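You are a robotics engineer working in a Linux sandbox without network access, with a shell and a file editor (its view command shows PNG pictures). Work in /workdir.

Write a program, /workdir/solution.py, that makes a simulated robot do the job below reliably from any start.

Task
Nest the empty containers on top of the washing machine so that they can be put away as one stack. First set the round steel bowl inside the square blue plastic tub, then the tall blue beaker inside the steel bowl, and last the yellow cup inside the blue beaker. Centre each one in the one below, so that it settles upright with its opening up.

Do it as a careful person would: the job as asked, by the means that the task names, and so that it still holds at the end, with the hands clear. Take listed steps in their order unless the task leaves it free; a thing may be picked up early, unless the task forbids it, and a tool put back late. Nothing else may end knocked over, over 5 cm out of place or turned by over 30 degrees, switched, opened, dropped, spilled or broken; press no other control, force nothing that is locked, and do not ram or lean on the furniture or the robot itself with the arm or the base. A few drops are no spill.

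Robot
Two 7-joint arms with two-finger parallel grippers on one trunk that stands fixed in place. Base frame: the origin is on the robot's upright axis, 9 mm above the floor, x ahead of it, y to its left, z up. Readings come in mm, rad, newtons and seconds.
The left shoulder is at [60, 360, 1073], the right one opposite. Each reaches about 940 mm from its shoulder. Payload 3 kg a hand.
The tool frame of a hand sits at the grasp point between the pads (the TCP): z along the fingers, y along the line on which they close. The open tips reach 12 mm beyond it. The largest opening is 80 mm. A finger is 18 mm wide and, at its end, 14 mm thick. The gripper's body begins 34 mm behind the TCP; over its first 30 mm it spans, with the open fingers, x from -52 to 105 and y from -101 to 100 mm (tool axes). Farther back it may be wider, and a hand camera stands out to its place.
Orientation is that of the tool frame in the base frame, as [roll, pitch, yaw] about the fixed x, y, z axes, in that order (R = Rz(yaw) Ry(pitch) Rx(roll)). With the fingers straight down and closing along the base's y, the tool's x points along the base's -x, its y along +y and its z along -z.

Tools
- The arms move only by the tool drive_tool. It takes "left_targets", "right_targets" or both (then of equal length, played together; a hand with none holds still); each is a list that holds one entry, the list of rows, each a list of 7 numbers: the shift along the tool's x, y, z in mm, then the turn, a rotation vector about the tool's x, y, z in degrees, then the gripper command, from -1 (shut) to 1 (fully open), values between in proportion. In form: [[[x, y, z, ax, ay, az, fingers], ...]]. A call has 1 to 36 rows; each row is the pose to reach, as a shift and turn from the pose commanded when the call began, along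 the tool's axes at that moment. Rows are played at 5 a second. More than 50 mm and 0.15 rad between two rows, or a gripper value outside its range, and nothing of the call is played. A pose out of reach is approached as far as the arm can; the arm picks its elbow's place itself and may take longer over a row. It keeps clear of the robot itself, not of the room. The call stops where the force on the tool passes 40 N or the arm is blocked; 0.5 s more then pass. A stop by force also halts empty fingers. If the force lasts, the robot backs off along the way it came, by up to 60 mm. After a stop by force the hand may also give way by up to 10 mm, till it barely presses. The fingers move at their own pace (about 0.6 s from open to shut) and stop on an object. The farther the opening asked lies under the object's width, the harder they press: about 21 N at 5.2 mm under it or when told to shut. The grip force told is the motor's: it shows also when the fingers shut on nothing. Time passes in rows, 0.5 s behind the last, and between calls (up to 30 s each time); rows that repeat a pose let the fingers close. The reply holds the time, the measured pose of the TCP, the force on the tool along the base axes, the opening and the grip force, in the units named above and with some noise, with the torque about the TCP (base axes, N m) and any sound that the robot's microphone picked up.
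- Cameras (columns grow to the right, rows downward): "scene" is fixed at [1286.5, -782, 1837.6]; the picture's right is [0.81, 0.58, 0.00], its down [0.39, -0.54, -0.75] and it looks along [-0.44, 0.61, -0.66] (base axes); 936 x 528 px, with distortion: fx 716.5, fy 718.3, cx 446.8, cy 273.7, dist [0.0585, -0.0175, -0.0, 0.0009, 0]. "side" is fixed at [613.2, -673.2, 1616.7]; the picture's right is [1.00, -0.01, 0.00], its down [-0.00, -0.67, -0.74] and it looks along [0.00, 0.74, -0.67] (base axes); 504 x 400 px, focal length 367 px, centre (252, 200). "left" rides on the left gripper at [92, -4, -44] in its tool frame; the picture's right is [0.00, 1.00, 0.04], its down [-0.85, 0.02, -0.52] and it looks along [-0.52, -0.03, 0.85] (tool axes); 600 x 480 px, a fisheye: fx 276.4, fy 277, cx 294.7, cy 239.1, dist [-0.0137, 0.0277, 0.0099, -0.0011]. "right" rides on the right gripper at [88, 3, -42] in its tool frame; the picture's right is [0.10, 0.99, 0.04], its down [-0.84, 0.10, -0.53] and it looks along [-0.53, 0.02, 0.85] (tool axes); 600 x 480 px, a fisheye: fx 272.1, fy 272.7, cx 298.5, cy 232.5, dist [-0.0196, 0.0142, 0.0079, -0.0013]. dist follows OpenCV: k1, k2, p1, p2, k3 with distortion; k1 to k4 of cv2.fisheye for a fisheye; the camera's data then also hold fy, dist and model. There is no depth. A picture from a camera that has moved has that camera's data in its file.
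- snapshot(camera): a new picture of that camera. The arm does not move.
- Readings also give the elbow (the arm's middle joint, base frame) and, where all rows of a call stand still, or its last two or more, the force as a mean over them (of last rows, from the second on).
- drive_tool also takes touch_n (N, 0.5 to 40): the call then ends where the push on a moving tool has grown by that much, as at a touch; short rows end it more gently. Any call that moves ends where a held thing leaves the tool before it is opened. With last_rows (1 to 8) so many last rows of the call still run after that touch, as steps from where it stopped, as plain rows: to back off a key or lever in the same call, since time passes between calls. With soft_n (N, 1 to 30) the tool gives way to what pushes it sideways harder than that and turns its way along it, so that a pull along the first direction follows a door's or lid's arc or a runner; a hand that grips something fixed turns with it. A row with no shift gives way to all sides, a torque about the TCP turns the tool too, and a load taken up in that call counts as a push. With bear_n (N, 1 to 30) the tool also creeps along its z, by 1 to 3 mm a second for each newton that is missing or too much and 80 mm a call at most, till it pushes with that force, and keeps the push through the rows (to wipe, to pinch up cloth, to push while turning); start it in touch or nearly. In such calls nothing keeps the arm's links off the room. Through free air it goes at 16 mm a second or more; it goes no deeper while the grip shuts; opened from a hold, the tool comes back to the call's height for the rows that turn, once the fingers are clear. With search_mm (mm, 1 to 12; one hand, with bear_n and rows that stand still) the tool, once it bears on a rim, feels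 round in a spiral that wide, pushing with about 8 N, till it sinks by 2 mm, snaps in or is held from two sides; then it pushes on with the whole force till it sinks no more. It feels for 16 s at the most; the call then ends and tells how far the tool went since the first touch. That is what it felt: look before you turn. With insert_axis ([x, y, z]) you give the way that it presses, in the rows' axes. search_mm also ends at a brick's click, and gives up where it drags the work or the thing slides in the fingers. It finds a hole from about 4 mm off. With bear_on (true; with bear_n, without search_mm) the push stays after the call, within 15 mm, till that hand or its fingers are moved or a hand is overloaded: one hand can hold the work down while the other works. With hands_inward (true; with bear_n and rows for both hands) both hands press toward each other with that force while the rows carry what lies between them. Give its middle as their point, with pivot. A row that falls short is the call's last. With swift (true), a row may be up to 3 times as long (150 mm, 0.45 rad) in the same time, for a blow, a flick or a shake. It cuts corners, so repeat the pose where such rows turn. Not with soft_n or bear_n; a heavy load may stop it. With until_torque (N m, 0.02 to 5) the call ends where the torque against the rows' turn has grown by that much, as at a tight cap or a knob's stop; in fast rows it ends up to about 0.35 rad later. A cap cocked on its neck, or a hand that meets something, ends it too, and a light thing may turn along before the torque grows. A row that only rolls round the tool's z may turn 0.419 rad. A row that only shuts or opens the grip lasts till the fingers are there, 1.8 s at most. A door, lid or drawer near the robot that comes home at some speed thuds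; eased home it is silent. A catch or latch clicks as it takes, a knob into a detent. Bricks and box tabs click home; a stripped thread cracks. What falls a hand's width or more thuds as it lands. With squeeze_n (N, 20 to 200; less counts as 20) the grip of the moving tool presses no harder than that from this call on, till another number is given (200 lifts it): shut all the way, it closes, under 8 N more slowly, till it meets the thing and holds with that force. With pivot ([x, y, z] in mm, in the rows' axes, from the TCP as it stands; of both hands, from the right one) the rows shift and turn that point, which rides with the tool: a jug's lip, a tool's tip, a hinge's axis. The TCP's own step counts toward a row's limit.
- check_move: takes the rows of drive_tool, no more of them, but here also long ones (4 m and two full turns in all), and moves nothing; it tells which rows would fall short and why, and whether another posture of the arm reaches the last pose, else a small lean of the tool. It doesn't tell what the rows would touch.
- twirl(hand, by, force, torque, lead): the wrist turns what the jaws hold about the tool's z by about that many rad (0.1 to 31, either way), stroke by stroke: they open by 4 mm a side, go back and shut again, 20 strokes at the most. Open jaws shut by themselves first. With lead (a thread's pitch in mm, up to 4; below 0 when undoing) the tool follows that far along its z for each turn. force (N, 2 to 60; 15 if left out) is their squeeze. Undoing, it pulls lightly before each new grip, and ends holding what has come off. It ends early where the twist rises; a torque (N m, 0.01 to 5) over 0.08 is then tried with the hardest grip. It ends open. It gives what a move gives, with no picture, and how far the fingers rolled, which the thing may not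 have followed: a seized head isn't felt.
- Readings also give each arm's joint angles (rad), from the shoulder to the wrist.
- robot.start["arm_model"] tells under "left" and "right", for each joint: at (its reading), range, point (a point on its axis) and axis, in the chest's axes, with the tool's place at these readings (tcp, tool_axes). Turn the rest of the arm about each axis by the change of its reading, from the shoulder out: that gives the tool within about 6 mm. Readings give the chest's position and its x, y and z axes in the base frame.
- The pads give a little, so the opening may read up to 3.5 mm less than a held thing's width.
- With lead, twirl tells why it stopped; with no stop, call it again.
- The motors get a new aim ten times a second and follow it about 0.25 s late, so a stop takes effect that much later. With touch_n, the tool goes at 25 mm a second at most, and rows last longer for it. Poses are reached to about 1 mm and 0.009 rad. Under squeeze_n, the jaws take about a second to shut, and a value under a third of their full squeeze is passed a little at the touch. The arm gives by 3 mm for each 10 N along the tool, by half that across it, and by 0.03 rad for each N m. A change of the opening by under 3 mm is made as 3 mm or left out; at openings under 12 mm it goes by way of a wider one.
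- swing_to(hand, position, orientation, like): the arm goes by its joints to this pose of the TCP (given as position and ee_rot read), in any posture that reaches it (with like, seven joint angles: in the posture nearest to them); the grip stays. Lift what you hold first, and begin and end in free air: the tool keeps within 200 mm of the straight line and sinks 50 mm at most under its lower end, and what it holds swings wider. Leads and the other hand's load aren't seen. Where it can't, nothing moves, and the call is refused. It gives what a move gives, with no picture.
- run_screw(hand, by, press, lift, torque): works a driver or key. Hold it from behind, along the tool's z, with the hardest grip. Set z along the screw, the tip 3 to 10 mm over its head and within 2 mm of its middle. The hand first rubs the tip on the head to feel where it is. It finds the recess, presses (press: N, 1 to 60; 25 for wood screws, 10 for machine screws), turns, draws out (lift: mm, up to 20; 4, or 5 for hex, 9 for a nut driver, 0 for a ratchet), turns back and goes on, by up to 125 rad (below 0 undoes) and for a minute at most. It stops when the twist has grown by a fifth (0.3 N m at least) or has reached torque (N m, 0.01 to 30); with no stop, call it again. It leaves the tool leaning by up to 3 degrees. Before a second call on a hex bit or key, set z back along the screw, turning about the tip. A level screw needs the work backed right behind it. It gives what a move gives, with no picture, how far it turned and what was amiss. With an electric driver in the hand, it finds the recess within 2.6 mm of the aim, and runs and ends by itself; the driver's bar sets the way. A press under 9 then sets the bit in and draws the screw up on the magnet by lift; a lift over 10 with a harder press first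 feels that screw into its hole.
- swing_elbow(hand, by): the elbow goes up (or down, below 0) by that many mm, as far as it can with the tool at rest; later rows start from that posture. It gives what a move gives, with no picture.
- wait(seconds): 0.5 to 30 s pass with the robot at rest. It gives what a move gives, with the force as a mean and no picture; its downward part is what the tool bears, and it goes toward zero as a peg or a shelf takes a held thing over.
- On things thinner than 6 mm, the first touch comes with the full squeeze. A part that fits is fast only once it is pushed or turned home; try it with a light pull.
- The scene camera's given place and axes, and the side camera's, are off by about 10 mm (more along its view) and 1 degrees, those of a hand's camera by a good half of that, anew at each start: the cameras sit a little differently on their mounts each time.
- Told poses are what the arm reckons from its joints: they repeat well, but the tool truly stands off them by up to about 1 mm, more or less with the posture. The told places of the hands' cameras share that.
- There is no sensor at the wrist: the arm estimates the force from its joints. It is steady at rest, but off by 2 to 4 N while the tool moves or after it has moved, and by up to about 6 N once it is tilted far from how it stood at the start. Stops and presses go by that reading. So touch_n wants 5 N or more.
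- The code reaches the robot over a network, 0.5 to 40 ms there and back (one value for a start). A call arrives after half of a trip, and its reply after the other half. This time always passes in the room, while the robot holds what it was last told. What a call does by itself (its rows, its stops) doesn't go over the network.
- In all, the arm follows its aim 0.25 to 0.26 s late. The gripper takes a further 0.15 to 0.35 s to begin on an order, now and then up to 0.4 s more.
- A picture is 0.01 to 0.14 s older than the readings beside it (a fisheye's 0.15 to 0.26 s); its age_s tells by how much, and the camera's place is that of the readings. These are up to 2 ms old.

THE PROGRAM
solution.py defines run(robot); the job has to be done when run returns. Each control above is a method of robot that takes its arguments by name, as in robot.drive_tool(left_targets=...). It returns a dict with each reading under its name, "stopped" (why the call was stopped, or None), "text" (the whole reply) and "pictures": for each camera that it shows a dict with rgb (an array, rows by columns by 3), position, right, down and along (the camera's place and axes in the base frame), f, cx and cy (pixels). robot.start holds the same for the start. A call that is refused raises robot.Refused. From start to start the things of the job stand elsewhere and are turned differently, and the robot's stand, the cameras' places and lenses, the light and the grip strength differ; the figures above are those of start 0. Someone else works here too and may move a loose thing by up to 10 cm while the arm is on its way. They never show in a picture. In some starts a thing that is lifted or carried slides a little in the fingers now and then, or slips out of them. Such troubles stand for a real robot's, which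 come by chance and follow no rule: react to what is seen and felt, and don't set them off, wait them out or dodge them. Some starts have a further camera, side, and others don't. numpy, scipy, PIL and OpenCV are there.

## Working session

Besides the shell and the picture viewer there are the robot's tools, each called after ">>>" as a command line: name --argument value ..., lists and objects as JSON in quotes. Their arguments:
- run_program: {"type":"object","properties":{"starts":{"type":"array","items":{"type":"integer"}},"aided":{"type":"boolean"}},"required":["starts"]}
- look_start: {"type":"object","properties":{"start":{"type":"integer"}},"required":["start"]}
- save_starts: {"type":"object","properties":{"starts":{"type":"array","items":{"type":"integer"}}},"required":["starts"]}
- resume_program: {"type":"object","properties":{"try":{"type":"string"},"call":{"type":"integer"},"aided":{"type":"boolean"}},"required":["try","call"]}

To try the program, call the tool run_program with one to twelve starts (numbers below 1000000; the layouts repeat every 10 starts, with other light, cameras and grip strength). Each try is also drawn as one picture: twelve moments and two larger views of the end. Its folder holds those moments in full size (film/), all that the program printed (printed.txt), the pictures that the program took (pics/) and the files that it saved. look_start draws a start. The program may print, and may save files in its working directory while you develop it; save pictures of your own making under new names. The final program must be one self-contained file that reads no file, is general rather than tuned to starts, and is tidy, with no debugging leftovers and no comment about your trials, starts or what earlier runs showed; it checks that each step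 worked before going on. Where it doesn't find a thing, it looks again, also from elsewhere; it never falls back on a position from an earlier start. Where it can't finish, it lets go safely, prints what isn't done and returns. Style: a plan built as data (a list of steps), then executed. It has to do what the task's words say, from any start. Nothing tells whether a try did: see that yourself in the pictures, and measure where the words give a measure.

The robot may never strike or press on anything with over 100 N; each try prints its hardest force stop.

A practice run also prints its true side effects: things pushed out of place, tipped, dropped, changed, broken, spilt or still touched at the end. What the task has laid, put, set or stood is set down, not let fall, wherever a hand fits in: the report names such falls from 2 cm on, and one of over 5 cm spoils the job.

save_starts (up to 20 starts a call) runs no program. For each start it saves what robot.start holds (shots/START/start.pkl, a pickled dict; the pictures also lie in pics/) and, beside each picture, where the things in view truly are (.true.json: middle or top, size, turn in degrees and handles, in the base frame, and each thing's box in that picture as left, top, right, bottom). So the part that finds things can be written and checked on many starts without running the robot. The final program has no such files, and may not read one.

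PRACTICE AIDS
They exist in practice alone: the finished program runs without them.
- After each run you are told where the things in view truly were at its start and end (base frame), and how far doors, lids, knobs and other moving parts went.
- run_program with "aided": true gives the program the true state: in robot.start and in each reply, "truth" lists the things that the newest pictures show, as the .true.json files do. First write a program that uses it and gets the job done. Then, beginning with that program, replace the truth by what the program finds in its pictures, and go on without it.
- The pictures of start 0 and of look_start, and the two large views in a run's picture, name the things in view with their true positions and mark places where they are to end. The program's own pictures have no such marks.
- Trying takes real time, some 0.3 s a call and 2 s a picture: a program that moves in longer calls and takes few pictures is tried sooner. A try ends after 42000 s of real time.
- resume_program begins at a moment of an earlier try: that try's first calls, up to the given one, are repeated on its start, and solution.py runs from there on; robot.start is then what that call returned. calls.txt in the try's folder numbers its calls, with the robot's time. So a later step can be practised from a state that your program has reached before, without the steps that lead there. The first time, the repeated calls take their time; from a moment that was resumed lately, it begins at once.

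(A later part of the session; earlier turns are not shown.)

```bash
cd /workdir && cat src/p2.py src/p3.py
```

```text
# -------------------------------------------------------------------- vision

Contour = namedtuple("Contour", "points tangents is_outline")
Sighting = namedtuple("Sighting", "view thing points pixels normals tried")


class View:
    """A picture with its camera; for a hand's camera also the tool's pose."""

    def __init__(self, camera, picture, tool=None, opening=80.0):
        self.camera, self.tool, self.opening = camera, tool, opening
        axes = np.array([picture[k] for k in ("right", "down", "along")], float).T
        self.told = self.pose = Pose(picture["position"], axes)
        self.focal = np.array([picture["f"], picture.get("fy", picture["f"])])
        self.centre = np.array([picture["cx"], picture["cy"]])
        self.fisheye = picture.get("model") == "fisheye"
        self.dist = np.array(picture.get("dist", np.zeros(5)), float)
        rgb = np.asarray(picture["rgb"], np.float32)
        self.sharp = cv2.GaussianBlur(rgb, (0, 0), 0.7) + 8
        self.soft = np.log(cv2.GaussianBlur(rgb, (0, 0), 1.3) + 8)
        self.size = np.array(rgb.shape[1::-1])
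        self.lens_radius = np.inf
        if self.fisheye:
            rows, columns = np.nonzero(self.sharp.max(-1) > 35)
            radii = np.hypot(columns - self.centre[0], rows - self.centre[1])
            self.lens_radius = np.percentile(radii, 99.7) if len(radii) else 0.0

    def correct(self, mount_error):
        self.pose = self.told @ Pose(mount_error[:3], turn_by(mount_error[3:]))

    def project(self, points):
        q, k = self.pose.inward(points), self.dist
        if self.fisheye:
            r = np.hypot(q[..., 0], q[..., 1]) + 1e-9
            t = np.minimum(np.arctan2(r, q[..., 2]), 1.7)
            s = t * t
            xy = q[..., :2] * (t * (1 + s * (k[0] + s * (k[1] + s * (k[2] + s * k[3])))) / r)[..., None]
        else:
            xy = np.clip(q[..., :2] / np.maximum(q[..., 2:], 1e-3), -1.3, 1.3)
            s = (xy * xy).sum(-1, keepdims=True)
            skew = k[[3, 2]]
            xy = xy * (1 + s * (k[0] + s * (k[1] + s * k[4])) + 2 * (xy @ skew)[..., None]) + s * skew
        return xy * self.focal + self.centre

    def in_frame(self, pixels, margin=5):
        return (((pixels > margin) & (pixels < self.size - 1 - margin)).all(-1)
                & (np.linalg.norm(pixels - self.centre, axis=-1) < self.lens_radius - margin))

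    def mm_per_pixel(self, point):
        return np.linalg.norm(point - self.pose.p) / self.focal[0]

    def hidden(self, points, others, margin=2.0):
        """Which points lie behind other containers or the camera's own hand."""
        ways = self.pose.p - points
        lengths = np.linalg.norm(ways, axis=1)[:, None]
        steps = np.minimum(np.arange(5.0, min(lengths.max(initial=9), 600), 3.0), lengths)
        rays = points[:, None] + unit(ways)[:, None] * steps[..., None]
        hidden = np.zeros(len(points), bool)
        for other in others:
            hidden |= (other.distance(rays) < margin).any(1)
        if self.tool is not None:
            rays = self.tool.inward(rays)
            for box in np.array([*HAND_BOXES[:2], *finger_boxes(self.opening)]):
                hidden |= ((rays > box[:, 0] - 3) & (rays < box[:, 1] + 3)).all(-1).any(1)
        return hidden


def merit(match):
    """The score of a pair of pose and score."""
    return match[1]


def sample(image, pixels):
    flat = pixels.reshape(len(pixels), -1, 2).astype(np.float32)
    values = cv2.remap(image, flat, None, cv2.INTER_LINEAR, borderMode=cv2.BORDER_REPLICATE)
    return values.reshape(*pixels.shape[:-1], 3)


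def spread(loop, eye, count):
    """Points and tangents evenly along a closed polygon, as seen from eye."""
    loop = np.vstack([loop, loop[:1]])
    length = np.r_[0, np.cumsum(np.linalg.norm(np.diff(unit(loop - eye), axis=0), axis=1))]
    at = np.interp((np.arange(count) + 0.5) / count * length[-1], length, np.arange(len(loop)))
    index = at.astype(int)
    sides = np.diff(loop, axis=0)[index]
    return loop[index] + sides * (at - index)[:, None], unit(sides)


def contour(view, thing, pose, count, others=None, by_mouth=False):
    """The edges that the thing would show: its outline and its near rim, or
    (by_mouth) all of its mouth and the outline below. With others given, the
    parts that something hides are left out."""
    eye = pose.inward(view.pose.p) / thing.scale
    skin = thing.skin(96 if thing.is_round else 16)
    ahead = unit(skin.mean(0) - eye)
    across = unit(np.cross(ahead, [0.31, 0.59, 0.07]))
    seen = (skin - eye) @ np.array([across, np.cross(ahead, across), ahead]).T
    flat = seen[:, :2] / np.maximum(seen[:, 2:], 3.0)
    hull = cv2.convexHull(1000 * flat.astype(np.float32), returnPoints=False)[:, 0]
    points, tangents = spread(skin[hull], eye, count)
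    is_outline = np.ones(count, bool)
    if thing.is_round and eye[2] > thing.levels[-1] + 8:
        lip = thing.ring(thing.levels[-1], thing.radii[-1] - thing.wall, 96)
        rim, along = spread(lip[::-1], eye, count * 2 // 3)
        slope = np.diff(thing.radii)[-1] / np.diff(thing.levels)[-1]
        shown = (((unit(rim * [1, 1, 0]) - slope * UP) * unit(eye - rim)).sum(1) > 0.08) | by_mouth
        below = points[:, 2] < thing.levels[-1] - 3 if by_mouth else is_outline
        points, tangents = np.vstack([points[below], rim[shown]]), np.vstack([tangents[below], along[shown]])
        is_outline = np.arange(len(points)) < below.sum()
    keep = slice(None) if others is None else ~view.hidden(pose.outward(points * thing.scale), others)
    return Contour(points[keep], tangents[keep], is_outline[keep])


def drawn(view, thing, pose, edges, shifts=0.0):
    """Pixels of a contour with their tangents and outward normals."""
    points = pose.outward(edges.points * thing.scale) + shifts
    pixels = view.project(points)
    along = unit(view.project(points + edges.tangents @ pose.R.T) - pixels)
    return pixels, along, along[..., ::-1] * [1, -1]


def likeness(view, thing, pose, shifts, slack, others=None):
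    """For each shift of the pose, how well the picture shows the contour
    within slack: about 0.7 on the thing and about 0 on anything else."""
    edges = contour(view, thing, pose, 40, others)
    if len(edges.points) < 10:
        return np.zeros(len(shifts))
    pixels, along, normals = drawn(view, thing, pose, edges, shifts[:, None])
    gap = np.clip(slack / view.mm_per_pixel(thing.middle(pose)), 2.0, 12.0)

    def contrast(way):
        step = sample(view.soft, pixels - gap * way) - sample(view.soft, pixels + gap * way)
        size = np.linalg.norm(step, axis=-1) * 0.6
        return size if thing.hue is None else np.where(edges.is_outline, step @ thing.hue, size)

    over, beside = contrast(normals), np.abs(contrast(along))
    score = np.maximum((over - beside) / (np.abs(over) + beside + 0.08), -0.4)
    shown = view.in_frame(pixels)
    return (score * shown).sum(1) / np.maximum(shown.sum(1), 28)


def sight(view, thing, pose, reach, others):
    """The picture's edges within reach pixels of the contour."""
    edges = contour(view, thing, pose, 120, others, by_mouth=thing.hue is not None)
    pixels, along, normals = drawn(view, thing, pose, edges)
    shown = view.in_frame(pixels)
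    points, is_outline = edges.points[shown], edges.is_outline[shown]
    pixels, along, normals = pixels[shown], along[shown], normals[shown]
    if not len(points):
        return Sighting(view, thing, points, pixels, normals, 0)
    offsets = np.arange(-reach - 1.5, reach + 1.6, 0.5)
    lines = pixels[:, None] + offsets[:, None] * normals[:, None]
    colours = np.mean([sample(view.sharp, lines + k * along[:, None]) for k in (-1.5, 0, 1.5)], axis=0)
    step = (colours[:, :-4] - colours[:, 4:]) / colours.mean(1, keepdims=True)
    strength = np.linalg.norm(step, axis=-1) * 0.6
    offsets, lines = offsets[2:-2], lines[:, 2:-2]
    if thing.hue is not None:
        tint = (sample(view.soft, lines - 2 * normals[:, None])
                - sample(view.soft, lines + 2 * normals[:, None])) @ thing.hue
        worth = np.where(is_outline[:, None], np.maximum(tint, 0) + 0.15 * np.minimum(strength, 0.3),
                         strength * (step.sum(-1) < 0))
    else:
        worth = np.sqrt(strength)
    before, here, after = strength[:, :-2], strength[:, 1:-1], strength[:, 2:]
    peaks = (here > before) & (here >= after) & (here > 0.03)
    worth = worth[:, 1:-1] * peaks * np.exp(-0.7 * (offsets[1:-1] / reach) ** 2)
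    best = np.arange(len(points)), worth.argmax(1)
    bend = np.minimum(before[best] - 2 * here[best] + after[best], -1e-6)
    found = offsets[1:-1][best[1]] + 0.25 * (before[best] - after[best]) / bend
    good = worth[best] > 0
    return Sighting(view, thing, points[good], (pixels + found[:, None] * normals)[good],
                    normals[good], len(points))


def misses(sighting, pose):
    """How many pixels each sighted edge lies off the contour."""
    pixels = sighting.view.project(pose.outward(sighting.points * sighting.thing.scale))
    return ((pixels - sighting.pixels) * sighting.normals).sum(1)


def tolerance(sighting, pose):
    """Pixels by which a true edge may miss: blur, or from close by the shape's error."""
    return max(1.0, 0.7 / sighting.view.mm_per_pixel(sighting.thing.middle(pose)))


def agreement(sighting, pose):
    """The share of the visible contour that has an edge on it."""
    return (np.abs(misses(sighting, pose)) < tolerance(sighting, pose)).sum() / max(sighting.tried, 50)


def robust_solve(residuals, spreads, x, scales):
    """Gauss-Newton with a zero-mean prior on x; one round for each outlier scale."""
    for scale in scales:
        r = residuals(x)
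        J = np.array([residuals(x + 0.01 * d) - r for d in np.diag(spreads)]).T / 0.01
        weights = 0.5 / (1 + (r / scale) ** 2) ** 2
        step = np.linalg.solve((J.T * weights) @ J + np.eye(len(x)), (J.T * weights) @ r + x / spreads)
        x = x - step * spreads
    return x


def fit(views, thing, pose, spreads, others, reaches=(7, 4, 2.5), about=None):
    """The pose near the given one that suits the pictures, and its agreement.
    spreads tell how freely it may shift and turn along the base axes."""
    about = thing.middle(pose) if about is None else about
    change = np.zeros(6)
    for reach in reaches:
        sightings = [sight(v, thing, pose.nudged(change, about), reach, others) for v in views]
        change = robust_solve(
            lambda x: np.concatenate([misses(s, pose.nudged(x, about)) for s in sightings]),
            np.array(spreads, float), change, (reach, 0.7 * reach, 0.5 * reach))
    pose = pose.nudged(change, about)
    shares = [agreement(s, pose) for s in sightings]
    return pose, np.average(shares, weights=[s.tried + 1e-6 for s in sightings])


def sliding(thing, pose, rise=0.01):
    """Spreads for a thing that may slide and turn on a level surface."""
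    return (30, 30, rise, 0.01, 0.01, 0.01 if thing.is_round and pose.tilt < 10 else 10)


def scan(views, thing, around, reach, allowed, attitudes=None, others=None, loose=0):
    """For each attitude (upright, if none are given) the pose at the height of
    around, and within reach of it, that looks most like the thing; as pairs of
    pose and score, best first. The views may disagree by loose grid steps."""
    step, side = (8.0, 17) if attitudes else (6.0, 15) if thing.is_round else (10.0, 9)
    patch, patches = level_grid(step * (side // 2) + 1, step), level_grid(reach + 44, step * side)
    count = int(round(np.sqrt(len(patches))))
    yaws = [0] if thing.is_round else np.arange(0, 180, np.degrees(2.4 * step / thing.radius))

    def as_map(values):
        values = np.reshape(values, (count, count, side, side, -1))
        return values.transpose(0, 2, 1, 3, 4).reshape(count * side, count * side, -1)

    spots = around + patches[:, None] + patch
    wanted, found = allowed(spots), []
    for attitude in attitudes or [thing.resting(0, yaw) for yaw in yaws]:
        total = 0
        for view in views:
            scores = np.zeros(wanted.shape)
            for row, at, use in zip(scores, around + patches, wanted):
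                if use.any():
                    row[use] = likeness(view, thing, attitude.shifted(at), patch[use], step, others)
            scores = as_map(scores)[..., 0]
            eased = cv2.dilate(scores, np.ones((2 * loose + 1,) * 2, np.uint8))
            total = total + np.maximum(0.8 * eased + 0.2 * scores, 0.15)
        total = total / len(views) * as_map(wanted)[..., 0]
        index = np.unravel_index(total.argmax(), total.shape)
        found.append((attitude.shifted(as_map(spots)[index]), total[index]))
    return sorted(found, key=merit, reverse=True)
# ---------------------------------------------------------------------- arms

class Setback(Exception):
    """A step did not go as planned; it may be tried again."""


def tool_axes(yaw, pitch=0.0, roll=0.0):
    """Fingers down with the camera looking toward yaw; pitch leans them that way."""
    return turn("z", yaw) @ turn("x", roll) @ turn("y", -pitch) @ np.diag([-1.0, 1.0, -1.0])


def swing(a, b):
    """The shortest turn that takes the unit vector a to b."""
    axis = np.cross(a, b)
    return unit(axis) * np.degrees(np.arctan2(np.linalg.norm(axis), a @ b))


def square_to(axis, v):
    """The direction at right angles to axis that is nearest to v."""
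    return unit(v - axis * (axis @ v) / (axis @ axis))


class Arm:
    def __init__(self, robot, hand):
        self.robot, self.hand = robot, hand
        model = robot.start["arm_model"][hand]
        joints = np.array(model["point"])
        self.shoulder = joints[0] + robot.start["chest position"]
        self.span = np.linalg.norm(joints[3] - joints[1]) + np.linalg.norm(joints[4] - joints[3])
        wrist = np.array(model["tool_axes"]) @ (model["tcp"] - joints[5])
        self.wrist_offset, self.hand_length = np.hypot(*wrist[:2]), wrist[2]
        self.twist_range = np.sort(np.degrees(model["range"][6]) * np.sign(model["axis"][6][2]))
        self.read(robot.start)
        self.order = self.opening
        aside = self.bearing(self.pose.p) + 25 * np.sign(self.shoulder[1])
        self.rest = Pose(self.shoulder + 370 * toward(aside) + 90 * UP, tool_axes(aside))

    def read(self, reply):
        axes = Rotation.from_euler("xyz", reply[self.hand + "_ee_rot"]).as_matrix()
        self.pose = Pose(reply[self.hand + "_position"], axes)
        self.opening = reply[self.hand + "_gripper_width"]
        self.force = np.array(reply[self.hand + "_force"])

    def bearing(self, point):
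        return heading(point - self.shoulder)

    def attitude(self, pose):
        """The wrist's twist from the arm's bearing, and the tool's lean."""
        lean = swing(-UP, pose.R[:, 2])
        middle = self.twist_range.mean()
        yaw = heading(-turn_by(-lean) @ pose.R[:, 0])
        return wrapped(yaw - self.bearing(pose.p) - middle) + middle, lean

    def spare_reach(self, pose):
        """How far the arm is from being stretched, or folded up, at a pose."""
        axis = pose.R[:, 2]
        way = pose.p - self.hand_length * axis - self.shoulder
        length = np.hypot(way @ axis, np.linalg.norm(np.cross(way, axis)) - self.wrist_offset)
        return min(self.span - length, length - 0.27 * self.span)

    def joints_at(self, pose):
        """Where the back of the hand, the wrist and the raised elbow would be."""
        axis = pose.R[:, 2]
        back = wrist = pose.p - self.hand_length * axis
        for _ in range(2):
            way = wrist - self.shoulder
            rise = np.sqrt(max(self.span ** 2 - way @ way, 0)) / 2
            elbow = self.shoulder + 0.44 * way + rise * square_to(way, UP)
            wrist = back + self.wrist_offset * square_to(axis, elbow - back)
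        return back, wrist, elbow

    def path(self, begin, goal, speed):
        """Tool poses on a straight way, with the wrist turning within its range."""
        (twist0, lean0), (twist1, lean1) = self.attitude(begin), self.attitude(goal)
        yaw0, yaw1 = twist0 + self.bearing(begin.p), twist1 + self.bearing(goal.p)
        angle = abs(yaw1 - yaw0) + np.linalg.norm(lean1 - lean0)
        count = int(1.3 * max(np.linalg.norm(goal.p - begin.p) / speed, angle / 7)) + 1
        even = np.arange(1, count + 1) / count
        return [Pose(begin.p + s * (goal.p - begin.p),
                     turn_by(lean0 + s * (lean1 - lean0)) @ tool_axes(yaw0 + s * (yaw1 - yaw0)))
                for s in even - 0.3 * np.sin(2 * np.pi * even) / (2 * np.pi)]

    def drive(self, rows, **options):
        fingers = float(np.clip(self.order / 40 - 1, -1, 1))
        rows = [[float(v) for v in row] + [fingers] for row in rows]
        try:
            reply = self.robot.drive_tool(**{self.hand + "_targets": [rows]}, **options)
        except self.robot.Refused as refusal:
            raise Setback(f"a move was refused: {refusal}") from refusal
        self.read(reply)
        return reply["stopped"]

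    def glide(self, goal, speed, **options):
        """Straight to goal at up to speed mm a row; tells why it stopped, if it did."""
        path = [*self.path(self.pose, goal, speed), goal, goal]
        for part in np.array_split(path, (len(path) + 23) // 24):
            steps = [self.pose.inverse() @ pose for pose in part]
            stopped = self.drive([[*s.p, *turn_of(s.R)] for s in steps], **options)
            if stopped:
                return stopped
            if np.linalg.norm(self.pose.p - part[-1].p) > 8:
                raise Setback(f"the {self.hand} arm fell short")
        return None

    def move(self, goal, speed=40):
        stopped = self.glide(goal, speed)
        if stopped:
            raise Setback(stopped)

    def feel(self, goal, speed=4):
        """Slowly to goal; True if it touched something on the way."""
        stopped = self.glide(goal, speed, touch_n=6)
        if stopped and "force" not in stopped:
            raise Setback(stopped)
        return bool(stopped)

    def rise_to(self, z, speed=30):
        if z > self.pose.p[2] + 1:
            self.move(self.pose.shifted(UP * (z - self.pose.p[2])), speed)

    def set_fingers(self, opening):
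        self.order = opening
        self.drive(np.zeros((2, 6)))
```

```bash
cd /workdir && cat src/p4.py
```

```text
# --------------------------------------------------------------------- scene

SEEN = 0.5  # least share of a contour that must lie on edges
UPRIGHT = 6  # greatest tilt that counts as upright


class Scene:
    """What is known of the machine's top, the containers and the cameras."""

    def __init__(self):
        self.things = containers()
        self.top = Container("machine top", [(-1, 8), (0, 8)], 0, 0, core=(288, 275))
        self.level = MACHINE_HEIGHT
        self.clutter = Clutter()
        self.mount_errors = {}
        self.stack = [self.things["tub"]]

    def others(self, *these):
        return [t for t in self.things.values() if t not in these and t.pose is not None]

    def over_edge(self, points):
        """How far points lie outside the machine's top; below 0 inside."""
        return (np.abs(self.top.pose.inward(points)[..., :2]) - self.top.core - self.top.radii[-1]).max(-1)

    def vacant(self, thing, spots, others):
        """Where the thing could stand on the machine."""
        free = spots[..., 0] > 100 if self.top.pose is None else self.over_edge(spots) < 10
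        for other in others:
            free &= other.distance(spots + 40 * UP, solid=True) > 0.5 * thing.radii[-1]
        return free

    def survey(self, views):
        """Rough places of everything; returns the name of what is not found."""
        for thing in (self.top, *self.things.values()):
            thing.pose = None
        around, reach = np.array([500.0, 0.0, self.level]), 1100
        for thing in self.things.values():
            others = self.others(thing)
            pose, score = scan(views, thing, around, reach, loose=2,
                               allowed=lambda s: self.vacant(thing, s, others) & (s[..., 0] < 1100))[0]
            if score < 0.25:
                return thing.name
            thing.pose, around, reach = pose, self.stack[0].pose.p if others else pose.p, 550
        return None if self.find_top(views) else self.top.name

    def find_top(self, views):
        feet = np.array([[*t.pose.p[:2], self.level] for t in self.others()])
        pose, score = scan(views, self.top, feet.mean(0), 250, loose=1,
                           allowed=lambda s: (np.linalg.norm(s[..., None, :] - feet, axis=-1) < 400).all(-1))[0]
        if score > 0.3:
            self.top.pose = pose
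        return score > 0.3

    def find_clutter(self, views):
        """Spots on the machine that are coloured in every picture that shows them."""
        spots = self.top.pose.outward(level_grid(280, 7) + UP * Clutter.height / 2)
        spots = spots[(self.over_edge(spots) < -25) & (gap(spots, self.others()) > 8)]
        shown, coloured = np.zeros((2, len(views), len(spots)), bool)
        for i, view in enumerate(views):
            pixels = view.project(spots)
            shown[i], tint = view.in_frame(pixels), np.diff(sample(view.soft, pixels))
            if shown[i].any():
                coloured[i] = shown[i] & (np.linalg.norm(tint - np.median(tint[shown[i]], axis=0), axis=1) > 0.2)
        likely = coloured.sum(0) > 1
        shown = shown[:, likely] & ~np.array([view.hidden(spots[likely], self.others(), 5) for view in views])
        self.clutter = Clutter(spots[likely][(coloured[:, likely] >= shown).all(0) & (shown.sum(0) > 1)])

    def match(self, view, thing, pose, reach, rise=0.5):
        """The thing's pose near the given one in a picture, and its agreement."""
        others, step = self.others(thing), max(reach / 8, 1.5)
        shifts = level_grid(reach, step)
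        scores = likeness(view, thing, pose, shifts, step + 1, others)
        if scores.max() < 0.2:
            return pose, 0.0
        return fit([view], thing, pose.shifted(shifts[scores.argmax()]), sliding(thing, pose, rise), others)

    def calibrate(self, camera, views):
        """From one hand camera's views at several turns of the wrist: how it sits
        on its mount, the machine's height and the containers' places and sizes."""
        things = [t for t in self.others() if t.pose.tilt < UPRIGHT]

        def enough(sightings):
            return any(sum(s.thing is t for s in sightings) >= len(views) - 1 for t in things)

        sightings = []
        for view, thing in itertools.product(views, things):
            pose, share = self.match(view, thing, thing.pose, 36, rise=10)
            if share > SEEN:
                sightings.append(sight(view, thing, pose, 2.5, self.others(thing)))
        if not enough(sightings):
            return False
        level, before = self.level, [(t.pose, t.scale) for t in things]
        size = 0.002 if self.mount_errors else 0.005

        def apply(x):
            self.level = level + x[6]
            for view in views:
                view.correct(x[:6])
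            for thing, (pose, scale), v in zip(things, before, x[7:].reshape(-1, 6)):
                thing.pose = pose.nudged(np.array([v[0], v[1], x[6], 0, 0, v[2] * (not thing.is_round)]), pose.p)
                thing.scale = scale + (v[[3, 3, 5]] if thing.is_round else v[3:])

        def residuals(x):
            apply(x)
            return np.concatenate([misses(s, s.thing.pose) for s in sightings])

        spreads = np.array([6, 6, 6, 0.6, 0.6, 0.6, 10] + [20, 20, 10, size, size, size] * len(things))
        x = robust_solve(residuals, spreads, np.zeros(len(spreads)), (40, 20, 10, 5, 3, 2))
        for reach in (3, 2.5):
            apply(x)
            sightings = [sight(v, t, t.pose, reach, self.others(t)) for v, t in itertools.product(views, things)]
            sightings = [s for s in sightings if agreement(s, s.thing.pose) > 0.4]
            if not enough(sightings):
                apply(0 * x)
                return False
            x = robust_solve(residuals, spreads, x, (2, 1.5))
        apply(x)
        self.mount_errors[camera] = x[:6]
        return True

    def follow(self, view, thing, slack=0.0):
        """Update where a thing is, if that is over slack from where it was."""
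        riders = self.stack[self.stack.index(thing) + 1:] if thing in self.stack else []
        pose, share = self.match(view, thing, thing.pose, 12)
        if share < 0.65 and thing.pose.tilt < UPRIGHT:
            others = self.others(thing, *riders)
            around = np.array([*thing.pose.p[:2], self.level])
            rough, _ = scan([view], thing, around, 130, lambda s: self.vacant(thing, s, others),
                            others=others)[0]
            pose, share = max((pose, share), self.match(view, thing, rough, 12), key=merit)
        if share < SEEN:
            return False
        if np.abs(pose.outward(thing.skin()) - thing.pose.outward(thing.skin())).max() > slack:
            for rider in riders:
                rider.pose = pose @ thing.pose.inverse() @ rider.pose
            thing.pose = pose
        return True

    def follow_stack(self, view):
        """Update the tub's place, and that of what is nested uppermost in it."""
        if not self.follow(view, self.stack[0], slack=5):
            return False
        inner = self.stack[-1]
        if inner is not self.stack[0]:
            pose, share = fit([view], inner, inner.pose, sliding(inner, inner.pose), self.others(inner), (4, 2.5))
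            if share > SEEN and apart(pose.p, inner.pose.p) < 4:
                inner.pose = inner.pose.shifted((pose.p - inner.pose.p) * (0.3 if inner.hue is None else 0.8))
        return True

    def sunken(self, views, thing):
        """The upright pose to which a released thing has sunk, and its agreement."""
        poses = [Pose(thing.pose.p - depth * UP) for depth in (0, 6, 12, 18)]
        return max((fit(views, thing, p, sliding(thing, p, 3), self.others(thing)) for p in poses), key=merit)

    def search(self, views, thing):
        """A thing's pose, however it lies on the machine or the stack, and its agreement."""
        others, tub = self.others(thing), self.stack[0]
        flat = [thing.resting(0), thing.resting(180)] + [thing.resting(88, a) for a in range(0, 360, 20)]
        askew = [thing.resting(0)] + [thing.resting(t, a) for t in range(24, 130, 24) for a in range(0, 360, 30)]
        places = [(self.top.pose.p, 370, lambda s: self.vacant(thing, s, others), flat)]
        places += [(tub.pose.p + z * UP, 110, lambda s: tub.distance(s, solid=True) < 30, askew)
                   for z in (8, 24, 42, 60)]

        def refined(rough):
            pose, share = fit(views, thing, rough, (15,) * 6, others, (10, 7, 4, 2.5))
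            looks = max(likeness(v, thing, pose, np.zeros((1, 3)), 3, others)[0] for v in views)
            return pose, share * np.clip(looks / 0.3, 0, 1)

        best = thing.pose, 0.0
        for place in places:
            best = max([best] + [refined(p) for p, _ in scan(views, thing, *place)[:5]], key=merit)
            if merit(best) > 0.7:
                break
        return best

    def seat(self, thing, outer):
        """The pose in which the thing would rest in the middle of outer."""
        z = outer.floor
        if thing.wedges_in(outer):
            z = outer.height - 0.68 * thing.height
        return Pose(outer.pose.outward(UP * z))

    def is_nested(self, thing, outer):
        seat = self.seat(thing, outer)
        return thing.pose.tilt < UPRIGHT and apart(thing.pose.p, seat.p) < 9 and thing.pose.p[2] < seat.p[2] + 8
```

```bash
cd /workdir && cat src/p5.py
```

```text
# ------------------------------------------------------------------ planning

Grip = namedtuple("Grip", "pose tip width approach release cost")
Transfer = namedtuple("Transfer", "cost arm grip pick_turn goal")
CARRY_HEIGHT = Clutter.height + 4  # a load goes low, so that a fall does little harm


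def grips(thing):
    """Ways to hold a container, in its own frame: across it just under the
    rim, or by its wall where it is too wide for the jaws. Held by the wall, it
    lands on its foot's far edge (tip), which leaves the outer finger more room."""
    if 2 * thing.radius < 76:
        for pitch in (0, 8, 16, 22, 33, 42, -10, -20, -30, -42, -55, -65, -74):
            depth, lean = np.interp(abs(pitch), (16, 40), (0.17 * thing.height, 12)), np.radians(abs(pitch))
            off_palm = max(depth * np.cos(lean) + thing.radius * np.sin(lean) - 29.5, 0)
            pose = Pose(UP * (thing.height - depth), tool_axes(0, pitch)) @ Pose(-off_palm * UP)
            yield Grip(pose, Pose(0 * UP), 2 * thing.radius_at(thing.height - depth), 80, 80,
                       min((pitch / 20) ** 2, 4 + abs(pitch) / 20))
        return
    z = thing.height - 6
    slope = np.degrees(np.arctan2(thing.radius - thing.radius_at(z - 13), 20))
    for side, pitch in itertools.product((1, -1), (0, 12, -12)):
        at = [0, side * (thing.radius_at(z) - 2.5), z]
        tip = Pose(0 * UP).nudged(np.array([0, 0, 0, 4 * side, 0, 0]), np.array([0, -side * thing.radii[0], 0]))
        yield Grip(Pose(at, tool_axes(0, pitch, -side * slope)), tip, 5.0, 40, 18, (pitch / 12) ** 2)


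def spun(pose, angle):
    """A round container's pose with a chosen turn about its axis."""
    return Pose(pose.p, turn_by(swing(UP, pose.R[:, 2])) @ turn("z", angle))


def lack(value, wanted, measure):
    """A cost that grows as value falls below what is wanted."""
    return (np.maximum(wanted - value, 0) / measure) ** 2


def finger_points(opening):
    return np.vstack([block(*box) for box in finger_boxes(opening)])


class Planner:
    """Chooses the hands, grips and ways that have the most room to spare."""

    def __init__(self, scene, arms):
        self.scene, self.arms = scene, arms
        self.body = np.vstack([block(*box, step=14) for box in HAND_BOXES + CAMERA_BOXES])

    def past_far_edges(self, points):
        """How far points pass the machine's far edges, where wall and counter are."""
        top = self.scene.top
        robot, half = top.pose.inward(np.zeros(3))[:2], top.core + top.radii[-1]
        q = top.pose.inward(points)[:, :2]
        return (np.where(np.abs(robot) > half, -np.sign(robot) * q, np.abs(q)) - half).max()

    def cost(self, arm, tool, fingers, obstacles):
        """How awkward a tool pose is; infinite if out of reach or in collision."""
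        spare = min(arm.spare_reach(tool), arm.spare_reach(tool.shifted(110 * UP)))
        if spare < 6 or tool.R[2, 2] > -0.25:
            return np.inf
        back, wrist, elbow = arm.joints_at(tool)
        forearm, axis = unit(wrist - elbow), tool.R[:, 2]
        down = square_to(forearm, -UP)
        bend = axis @ down + 0.8 * abs(axis @ np.cross(forearm, down))
        twist, _ = arm.attitude(tool)
        twists = twist, twist + wrapped(heading((wrist - back) @ tool.R) - twist)
        twist_left = min(min(twists) - arm.twist_range[0], arm.twist_range[1] - max(twists))
        if bend < 0.2 or twist_left < 18:
            return np.inf
        level, body = self.scene.level, tool.outward(self.body)
        past = self.past_far_edges(body)
        low = np.vstack([body[body[:, 2] < level + 150], tool.outward(fingers)])
        links = np.array([back - 30 * axis, wrist, wrist - 70 * forearm])
        room = min([min(o.distance(low).min(), o.distance(links).min() - 70) for o in obstacles]
                   + [low[:, 2].min() - level, links[:, 2].min() - 70 - level])
        if past > 50 or room < 3:
            return np.inf
        return (lack(spare, 50, 18) + lack(twist_left, 45, 20) + 0.5 * (twist / 90) ** 2
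                + lack(bend, 0.45, 0.15) + lack(-past, 10, 22) + lack(room, 20, 6))

    def best_turn(self, arm, thing, pose, grip, placing):
        """The cost of a grip and its best turn about the thing's axis."""
        hold = grip.tip @ grip.pose if placing else grip.pose
        fingers = finger_points(grip.release if placing else grip.approach)
        obstacles = [*self.scene.others(thing), self.scene.clutter]

        def cost(angle):
            tool = spun(pose, angle) @ hold
            slant = abs(tool.R[2, 1])
            play = grip.approach * np.sqrt(max(1 - slant ** 2, 0)) - 40 * slant - grip.width
            return self.cost(arm, tool, fingers, obstacles) + lack(play, 16, 4) if play > 7 else np.inf, angle

        least, angle = min(map(cost, range(0, 360, 8)))
        return min(map(cost, range(angle - 6, angle + 7, 2))) if least < np.inf else (least, angle)

    def transfer(self, thing, goals, favoured):
        """The best way to take the thing to one of the goals (pose and cost), or None."""
        ways = []
        for arm, grip in itertools.product(self.arms, grips(thing)):
            pick, pick_turn = self.best_turn(arm, thing, thing.pose, grip, False)
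            for goal, cost in goals if pick < np.inf else ():
                cost += grip.cost + pick + self.best_turn(arm, thing, goal, grip, True)[0]
                ways.append(Transfer(cost + 2 * (arm is not favoured), arm, grip, pick_turn, goal))
        return min((w for w in ways if w.cost < np.inf), key=lambda w: w.cost, default=None)

    def safe_spots(self, thing):
        """Free places for the thing (pose and cost): far from the machine's
        edges and from the clutter, and near the tub."""
        scene = self.scene
        spots = scene.top.pose.outward(level_grid(240, 12))
        clutter = scene.clutter.distance(spots + 10 * UP) - thing.radii[0]
        costs = (lack(-scene.over_edge(spots), 260, 35) + lack(clutter, 90, 40)
                 + ((gap(spots, scene.stack) - thing.radius) / 70) ** 2
                 + np.linalg.norm(spots - thing.middle(), axis=1) / 250)
        costs[(gap(spots + 50 * UP, scene.others(thing)) < thing.radius + 18) | (clutter < 10)] = np.inf
        chosen = []
        while len(chosen) < 20 and costs.min() < np.inf:
            spot = spots[costs.argmin()]
            chosen.append((Pose(spot), costs.min()))
            costs[np.linalg.norm(spots - spot, axis=1) < 20 + 3 * len(chosen)] = np.inf
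        return chosen

    def stopovers(self, arm, thing, grip):
        """The thing's poses on a way round the others to a safe spot that this grip reaches."""
        options = []
        for spot, cost in self.safe_spots(thing):
            effort, angle = self.best_turn(arm, thing, spot, grip, True)
            if effort < np.inf:
                options.append((spun(spot, angle), -cost - 0.4 * effort))
        if not options:
            return []
        goal, _ = max(options, key=merit)
        here = np.array([*thing.middle()[:2], goal.p[2]])
        corners = np.vstack([goal.p, self.scene.top.pose.outward(level_grid(260, 20))])
        legs = np.linspace(corners, np.array([here, goal.p])[:, None], 25)[:-2]
        free = gap(legs + 50 * UP, self.scene.others(thing)).min((0, 1)) > thing.radius + 14
        length = np.linalg.norm(corners - here, axis=1) + np.linalg.norm(corners - goal.p, axis=1)
        corner = Pose(corners[np.where(free, length, np.inf).argmin()], goal.R)
        if free[0]:
            return [goal]
        return [corner, goal] if free.any() and arm.spare_reach(corner @ grip.pose) > 10 else []

    def route(self, arm, thing, held, tool):
        """The lowest pair of poses, over the hand and over tool, between which
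        the hand and its load pass everything."""
        scene, load = self.scene, held.outward(thing.surface())
        points = np.vstack([load, finger_points(arm.opening), self.body])
        for z in scene.level + np.arange(CARRY_HEIGHT, 200, 4):
            ends = [t.shifted(UP * (z - t.outward(load)[:, 2].min())) for t in (arm.pose, tool)]
            swept = np.vstack([pose.outward(points) for pose in (ends[0], *arm.path(*ends, 20))])
            swept = swept[swept[:, 2] < z + 130]
            if swept[:, 2].min() > scene.level + Clutter.height and all(
                    o.distance(swept, solid=True).min() > 9 for o in scene.others(thing)):
                break
        return ends
```

```bash
cd /workdir && cat src/p6.py; cat src/dev.py src/drop.py
```

```text
# ----------------------------------------------------------------------- job

TRAVEL_HEIGHT = 175  # of an empty hand over the machine
ATTEMPTS = 6
CALIBRATION_VIEWS = (  # wrist's twist toward the other arm, pitch, distance
    (80, -15, 330), (30, 25, 330), (0, -15, 190), (-40, 20, 200), (-100, -20, 300))
Load = namedtuple("Load", "thing grip held")  # held: the thing's pose in the tool's frame


class Job:
    def __init__(self, robot):
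        self.robot = robot
        self.arms = [Arm(robot, hand) for hand in HANDS]
        self.arm = None  # the working arm
        self.load = None  # what it holds
        self.scene = Scene()
        self.planner = Planner(self.scene, self.arms)

    # looking

    def view(self, camera, picture=None):
        picture = picture or self.robot.snapshot(camera=camera)["pictures"][camera]
        if camera not in HANDS:
            return View(camera, picture)
        arm = self.arms[HANDS.index(camera)]
        view = View(camera, picture, arm.pose, arm.opening)
        view.correct(self.scene.mount_errors.get(camera, np.zeros(6)))
        return view

    def look(self):
        return self.view(self.arm.hand)

    def look_at(self, point, twist=0, pitch=0, distance=260):
        """Picture a point from above, keeping to the robot's side of it."""
        arm = self.arm
        ahead = toward(arm.bearing(point))
        axes = tool_axes(heading(ahead) + twist, pitch)
        pose = Pose(point - axes @ (np.array([90, 0, -43]) + distance * np.array([-0.52, 0, 0.85])), axes)
        pose.p[2] = max(pose.p[2], self.scene.level + TRAVEL_HEIGHT)
        while apart(pose.p, arm.shoulder) > 420 and (
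                arm.spare_reach(pose) < 25 or self.planner.past_far_edges(pose.outward(self.planner.body)) > -10):
            pose = pose.shifted(-10 * ahead)
        pose = pose.shifted(ahead * max(380 - apart(pose.p, arm.shoulder), 0))
        self.travel(pose)
        return self.look()

    def travel(self, goal, arm=None):
        """Take an empty hand to a pose, over the top of everything."""
        arm = arm or self.arm
        z = self.scene.level + TRAVEL_HEIGHT - 5
        if apart(arm.pose.p, goal.p) > 12 or np.linalg.norm(turn_of(arm.pose.R.T @ goal.R)) > 8:
            arm.rise_to(z)
            if goal.p[2] < z:
                arm.move(goal.shifted(UP * (z - goal.p[2])))
        arm.move(goal)

    def use(self, arm, focus):
        """Make this the working arm; the first time, calibrate its camera."""
        for other in self.arms:
            if other is not arm and apart(other.pose.p, other.rest.p) > 20:
                self.travel(other.rest, other)
        self.arm = arm
        for extra in (0, 40, 80):
            if arm.hand in self.scene.mount_errors:
                return
            inward = np.sign(arm.shoulder[1])
            views = [self.look_at(focus, twist * inward, pitch, distance + extra)
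                     for twist, pitch, distance in CALIBRATION_VIEWS]
            if self.scene.calibrate(arm.hand, views):
                self.scene.find_top(views)
                self.scene.find_clutter(views)
            else:
                for thing in self.scene.others(*self.scene.stack[1:]):
                    self.scene.follow(views[-1], thing)
        if arm.hand not in self.scene.mount_errors:
            raise Setback(f"the {arm.hand} camera's pictures do not agree")

    # steps of the plan

    def survey(self):
        pictures = self.robot.start["pictures"]
        views = [self.view(camera, picture) for camera, picture in pictures.items()]
        missing = self.scene.survey(views)
        for pitch in (0, 25):
            if not missing:
                return
            for arm in self.arms:
                inward = arm.bearing(arm.rest.p) - 35 * np.sign(arm.shoulder[1])
                arm.move(Pose(arm.rest.p + UP * 4 * pitch, tool_axes(inward, pitch)))
            missing = self.scene.survey([self.view(camera) for camera in pictures])
        if missing:
            raise Setback(f"the {missing} is not to be seen")

    def nest(self, inner, outer):
        scene = self.scene
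        thing, outer = scene.things[inner], scene.things[outer]
        for _ in range(ATTEMPTS):
            try:
                way = self.approach(thing, outer)
                self.pick(thing, way)
                if outer.distance(way.goal.p, solid=True) < 0:
                    self.insert(outer)
                else:
                    self.set_down(way.goal)
                self.inspect(thing)
            except Setback as setback:
                print(f"{inner}: {setback}")
                self.let_go()
                self.search(thing)
            if len(scene.stack) > 1 and not scene.is_nested(outer, scene.stack[-2]):
                self.nest(scene.stack.pop().name, scene.stack[-1].name)
                self.search(thing)
            if scene.is_nested(thing, outer):
                scene.stack.append(thing)
                return
        raise Setback(f"the {inner} would not settle in the {outer.name}")

    def clear(self):
        for arm in self.arms:
            if apart(arm.pose.p, arm.rest.p) > 20:
                self.travel(arm.rest, arm)

    # finding a thing again

    def inspect(self, thing):
        """See from two sides how a thing that was just let go has settled."""
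        twist, _ = self.arm.attitude(self.arm.pose)
        views = [self.look(), self.look_at(thing.mouth(), twist - np.copysign(70, twist), 0, 170)]
        pose, share = self.scene.sunken(views, thing)
        thing.pose = pose
        if share < 0.6 or not self.scene.follow_stack(views[-1]):
            self.search(thing)

    def search(self, thing):
        """Look all over the machine for a thing, and check on the others."""
        scene = self.scene
        last = np.array([*thing.middle()[:2], scene.level])
        for focus, pitch in (((2 * last + scene.top.pose.p) / 3, -12), (scene.top.pose.p, 0), (last, -20)):
            inward = np.sign(self.arm.shoulder[1])
            views = [self.look_at(focus, twist * inward, pitch, 320) for twist in (70, 0, -90)]
            scene.follow_stack(views[-1])
            pose, share = scene.search(views, thing)
            if share > SEEN:
                thing.pose = Pose(thing.middle(pose) - UP * thing.height / 2) if pose.tilt < UPRIGHT else pose
                scene.find_clutter(views)
                return
        raise Setback(f"the {thing.name} is not on the machine any more")

    # handling

    def choose_way(self, thing, outer):
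        """Straight into outer if the thing stands upright, else to a free spot first."""
        direct = thing.pose.tilt < 25 and self.planner.transfer(thing, [(self.scene.seat(thing, outer), 0)], self.arm)
        way = direct or self.planner.transfer(thing, self.planner.safe_spots(thing), self.arm)
        if not way:
            raise Setback("no hand reaches it")
        return way

    def approach(self, thing, outer):
        """Bring a hand down over the thing, following it if it is moved."""
        for _ in range(8):
            way = self.choose_way(thing, outer)
            if way.arm is not self.arm:
                self.use(way.arm, (thing.middle() + 2 * outer.middle()) / 3)
                continue
            if abs(self.arm.order - way.grip.approach) > 1:
                self.arm.set_fingers(way.grip.approach)
            for height in (70, 35):
                expected = thing.middle()
                self.travel((spun(thing.pose, way.pick_turn) @ way.grip.pose).shifted(height * UP))
                if not self.scene.follow(self.look(), thing):
                    raise Setback("it is not where it was")
                if apart(thing.middle(), expected) > 4:
                    break
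            else:
                return way
        raise Setback("it does not stay in its place")

    def pick(self, thing, way):
        arm, expected = self.arm, thing.pose
        tool = spun(expected, way.pick_turn) @ way.grip.pose
        if arm.feel(tool, 5) and arm.feel(tool) and arm.pose.p[2] > tool.p[2] + 3:
            raise Setback("the fingers met something on the way down")
        pose, share = self.scene.match(self.look(), thing, expected, 4)
        if share < 0.35 or apart(thing.middle(pose), thing.middle()) > 6:
            raise Setback("it is not between the fingers")
        arm.set_fingers(0)
        self.load = Load(thing, way.grip, arm.pose.inverse() @ pose)
        self.check_grip()

    def is_holding(self):
        return self.load and max(self.load.grip.width - 8, 0.4) < self.arm.opening < self.load.grip.width + 8

    def check_grip(self):
        if not self.is_holding():
            raise Setback("it is not in the fingers")

    def check_load(self):
        """See how the load sits in the fingers now; returns the picture."""
        self.check_grip()
        (thing, _, held), tool, view = self.load, self.arm.pose, self.look()
        pose, share = fit([view], thing, tool @ held, (3, 3, 5, 5, 5, 5), [], (14, 8, 5, 3), tool.p)
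        thing.pose = pose if share > 0.4 else tool @ held
        self.load = self.load._replace(held=tool.inverse() @ thing.pose)
        return view

    def tool_for(self, goal):
        """The tool pose that holds the load at goal, but for a turn about its axis."""
        _, grip, held = self.load
        planned = goal @ grip.pose @ held
        return Pose(goal.p, turn_by(swing(planned.R[:, 2], goal.R[:, 2])) @ planned.R) @ held.inverse()

    def carry(self, goal):
        """Take the load over goal by the lowest free way; returns a picture from there."""
        for pose in self.planner.route(self.arm, self.load.thing, self.load.held, self.tool_for(goal)):
            self.arm.move(pose, 20)
        return self.check_load()

    def landing(self, seat):
        """The load's pose as it lands on seat, turned to suit the hand."""
        thing, grip, _ = self.load
        cost, angle = self.planner.best_turn(self.arm, thing, seat, grip, True)
        if cost == np.inf:
            raise Setback("its place is out of reach now")
        return spun(seat, angle) @ grip.tip

    def lower(self, goal, entry):
        """Lower the load to goal, by feel for the last entry mm, and open the fingers."""
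        arm, tool, (thing, grip, held) = self.arm, self.tool_for(goal), self.load
        arm.move(tool.shifted(UP * (entry + 8)), 10)
        if not arm.feel(tool.shifted(8 * UP), 5):
            arm.feel(tool.shifted(-15 * UP), 2)
        thing.pose, self.load = arm.pose @ held, None
        arm.set_fingers(grip.release)

    def withdraw(self):
        self.arm.move(self.arm.pose @ Pose(-25 * UP), 10)
        self.arm.rise_to(self.arm.pose.p[2] + 60)

    def set_down(self, spot):
        goal = self.landing(spot)
        self.carry(goal)
        self.lower(goal, Clutter.height - 4)
        self.withdraw()

    def insert(self, outer):
        """Carry the load away from the machine's edges, then up and into outer."""
        scene, (thing, grip, _) = self.scene, self.load
        if scene.stack[0].distance(thing.pose.p, solid=True) > 5:
            for stopover in self.planner.stopovers(self.arm, thing, grip):
                scene.follow(self.carry(stopover), scene.stack[0], slack=10)
        for _ in range(4):
            goal = self.landing(scene.seat(thing, outer))
            expected = outer.pose.p
            if not scene.follow_stack(self.carry(goal)):
                raise Setback(f"the {outer.name} is not where it was")
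            if apart(outer.pose.p, expected) < 8:
                break
        goal = goal.shifted(outer.pose.p - expected)
        self.lower(goal, outer.mouth()[2] - goal.p[2])
        if thing.wedges_in(outer):
            self.twist_home(thing, outer)
        self.withdraw()

    def twist_home(self, thing, outer):
        """A close fit may wedge early; small twists let it sink further."""
        arm = self.arm
        tool = arm.pose.shifted(3 * UP)
        for _ in range(3):
            arm.move(tool.nudged(np.array([0, 0, 0, 0, 0, -5]), outer.mouth()), 5)
            pose, share = self.scene.sunken([self.look()], thing)
            proud = thing.mouth(pose)[2] - outer.mouth()[2]
            if share < SEEN or not 0.23 < proud / thing.height < 0.45:
                return
            thing.pose = pose
            arm.set_fingers(0)
            arm.feel(tool.nudged(np.array([0, 0, 0.5, 0, 0, 5]), outer.mouth()))
            arm.set_fingers(80)

    def let_go(self):
        """Set down whatever is still held, and lift the hand clear."""
        arm = self.arm
        if self.load:
            arm.set_fingers(0)
            thing, grip, held = self.load
            thing.pose = arm.pose @ held
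            if self.is_holding():
                self.check_load()
                self.set_down(Pose(self.planner.stopovers(arm, thing, grip)[-1].p))
            self.load = None
        arm.rise_to(self.scene.level + TRAVEL_HEIGHT)
        arm.set_fingers(80)


PLAN = [
    ("survey", {}),
    ("nest", {"inner": "bowl", "outer": "tub"}),
    ("nest", {"inner": "beaker", "outer": "bowl"}),
    ("nest", {"inner": "cup", "outer": "beaker"}),
    ("clear", {}),
]


def run(robot):
    job = Job(robot)
    for action, arguments in PLAN:
        try:
            getattr(job, action)(**arguments)
        except Setback as setback:
            print("not done:", action, arguments, setback)
            job.clear()
            return


# ---- dev only
import pickle as _pk, time as _tm
np.set_printoptions(precision=1,suppress=True,linewidth=200)
_LOG=open('log.txt','w'); _N=[0]; _J=[None]
def _log(*a): print(*a,file=_LOG,flush=True)
def _fmt(r):
    if isinstance(r,Pose): return f'P{r.p} tilt {r.tilt:.1f}'
    if isinstance(r,Container): return r.name
    if isinstance(r,Arm): return r.hand
    if isinstance(r,Grip): return f'grip{r.pose.R[:,2].round(2).tolist()}'
    if isinstance(r,View): return f'v{r.n}'
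    if isinstance(r,float): return f'{r:.2f}'
    if isinstance(r,(tuple,list)): return '('+', '.join(_fmt(v) for v in r)+')'
    return str(r) if isinstance(r,(str,int,bool,np.bool_,np.ndarray,type(None))) else '.'
def _wrap(o,n,k=9):
    f=o[n] if isinstance(o,dict) else getattr(o,n)
    def g(*a,**kw):
        t=_tm.process_time(); r=f(*a,**kw); _log('  ',n,_fmt(a[:k]),'->',_fmt(r[0] if n=='scan' else r),f'{_tm.process_time()-t:.1f}s'); return r
    if isinstance(o,dict): o[n]=g
    else: setattr(o,n,g)
for _o,_n,_k in ((globals(),'fit',3),(globals(),'scan',4),(Planner,'transfer',2),(Scene,'search',3),(Scene,'is_nested',3),(Planner,'stopovers',0),(Planner,'route',0),(Scene,'sunken',3)): _wrap(_o,_n,_k)
_view=Job.view
def _v(self,camera,picture=None):
    _J[0]=self
    picture=picture or self.robot.snapshot(camera=camera)['pictures'][camera]
    v=_view(self,camera,picture); _N[0]+=1; v.n=_N[0]; sc=self.scene
    P=lambda p:None if p is None else (p.p,p.R)
    _pk.dump(dict(cam=camera,pic=picture,tool=P(v.tool),opening=v.opening,mount=sc.mount_errors.get(camera),level=sc.level,top=P(sc.top.pose),stack=[t.name for t in sc.stack],things={k:(P(t.pose),t.scale) for k,t in sc.things.items()}),open(f'w{v.n:03d}.pkl','wb'))
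    _log('VIEW',v.n,camera); return v
Job.view=_v
_cal=Scene.calibrate
def _c(self,camera,views):
    r=_cal(self,camera,views); _log('CAL',camera,r,[v.n for v in views],np.round(self.mount_errors.get(camera,0),2).tolist(),round(self.level,1),{k:(t.pose.p.round(1).tolist(),t.scale.round(3).tolist()) for k,t in self.things.items() if t.pose}); return r
Scene.calibrate=_c
_cl=Job.check_load
def _cl2(self):
    a=self.load.held; v=_cl(self); b=self.load.held; _log('HOLD',self.load.thing.name,f'v{v.n}',b.p-a.p,swing(a.R[:,2],b.R[:,2])); return v
Job.check_load=_cl2
_drv=Arm.drive; _rd=Arm.read
def _r(self,reply): _rd(self,reply); self.reply=reply
def _d(self,rows,**o):
    s=_drv(self,rows,**o); tw,le=self.attitude(self.pose)
    snd=[l for l in self.reply['text'].split('\n') if 'sound' in l or 'heard' in l]
    _log(f"t{self.reply['t']:.1f} {self.hand} n{len(rows)} {o or ''} at {self.pose.p} tw {tw:.0f} lean {np.linalg.norm(le):.0f} w {self.opening} F {self.force}",(s or '')[:110],*snd); return s
Arm.drive=_d; Arm.read=_r
_print=print
def print(*a,**k):
    _print(*a,**k)
    if 'file' not in k: _print('PRINT',*a,file=_LOG,flush=True)

# ---- dev only: test of the recovery, the program itself lets the load fall
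ATTEMPTS=14
_DROPS=DROPLIST
_carry=Job.carry
def _c2(self,goal):
    t=self.load.thing; todo=_DROPS.get(t.name)
    if todo and self.scene.stack[0].distance(goal.p,solid=True)<0:
        up,along=todo.pop(0); a,b=self.planner.route(self.arm,t,self.load.held,self.tool_for(goal)); arm=self.arm
        arm.move(Pose(arm.pose.p+(a.p-arm.pose.p)*up,a.R),20)
        if along: P=arm.path(a,b,5); arm.move(P[int(along*(len(P)-1))],20)
        print('DROP',t.name,(arm.pose@self.load.held).p-UP*self.scene.level)
        arm.set_fingers(min(arm.opening+20,80)); arm.rise_to(arm.pose.p[2]+30); raise Setback('test drop')
    return _carry(self,goal)
Job.carry=_c2
_se=Job.search
def _s2(self,thing):
    _se(self,thing); print('FOUND',thing.name,thing.middle()-UP*self.scene.level,round(thing.pose.tilt),round(heading(thing.pose.R[:,2])),'tubgap',round(float(self.scene.stack[0].distance(thing.middle(),solid=True))))
Job.search=_s2
```

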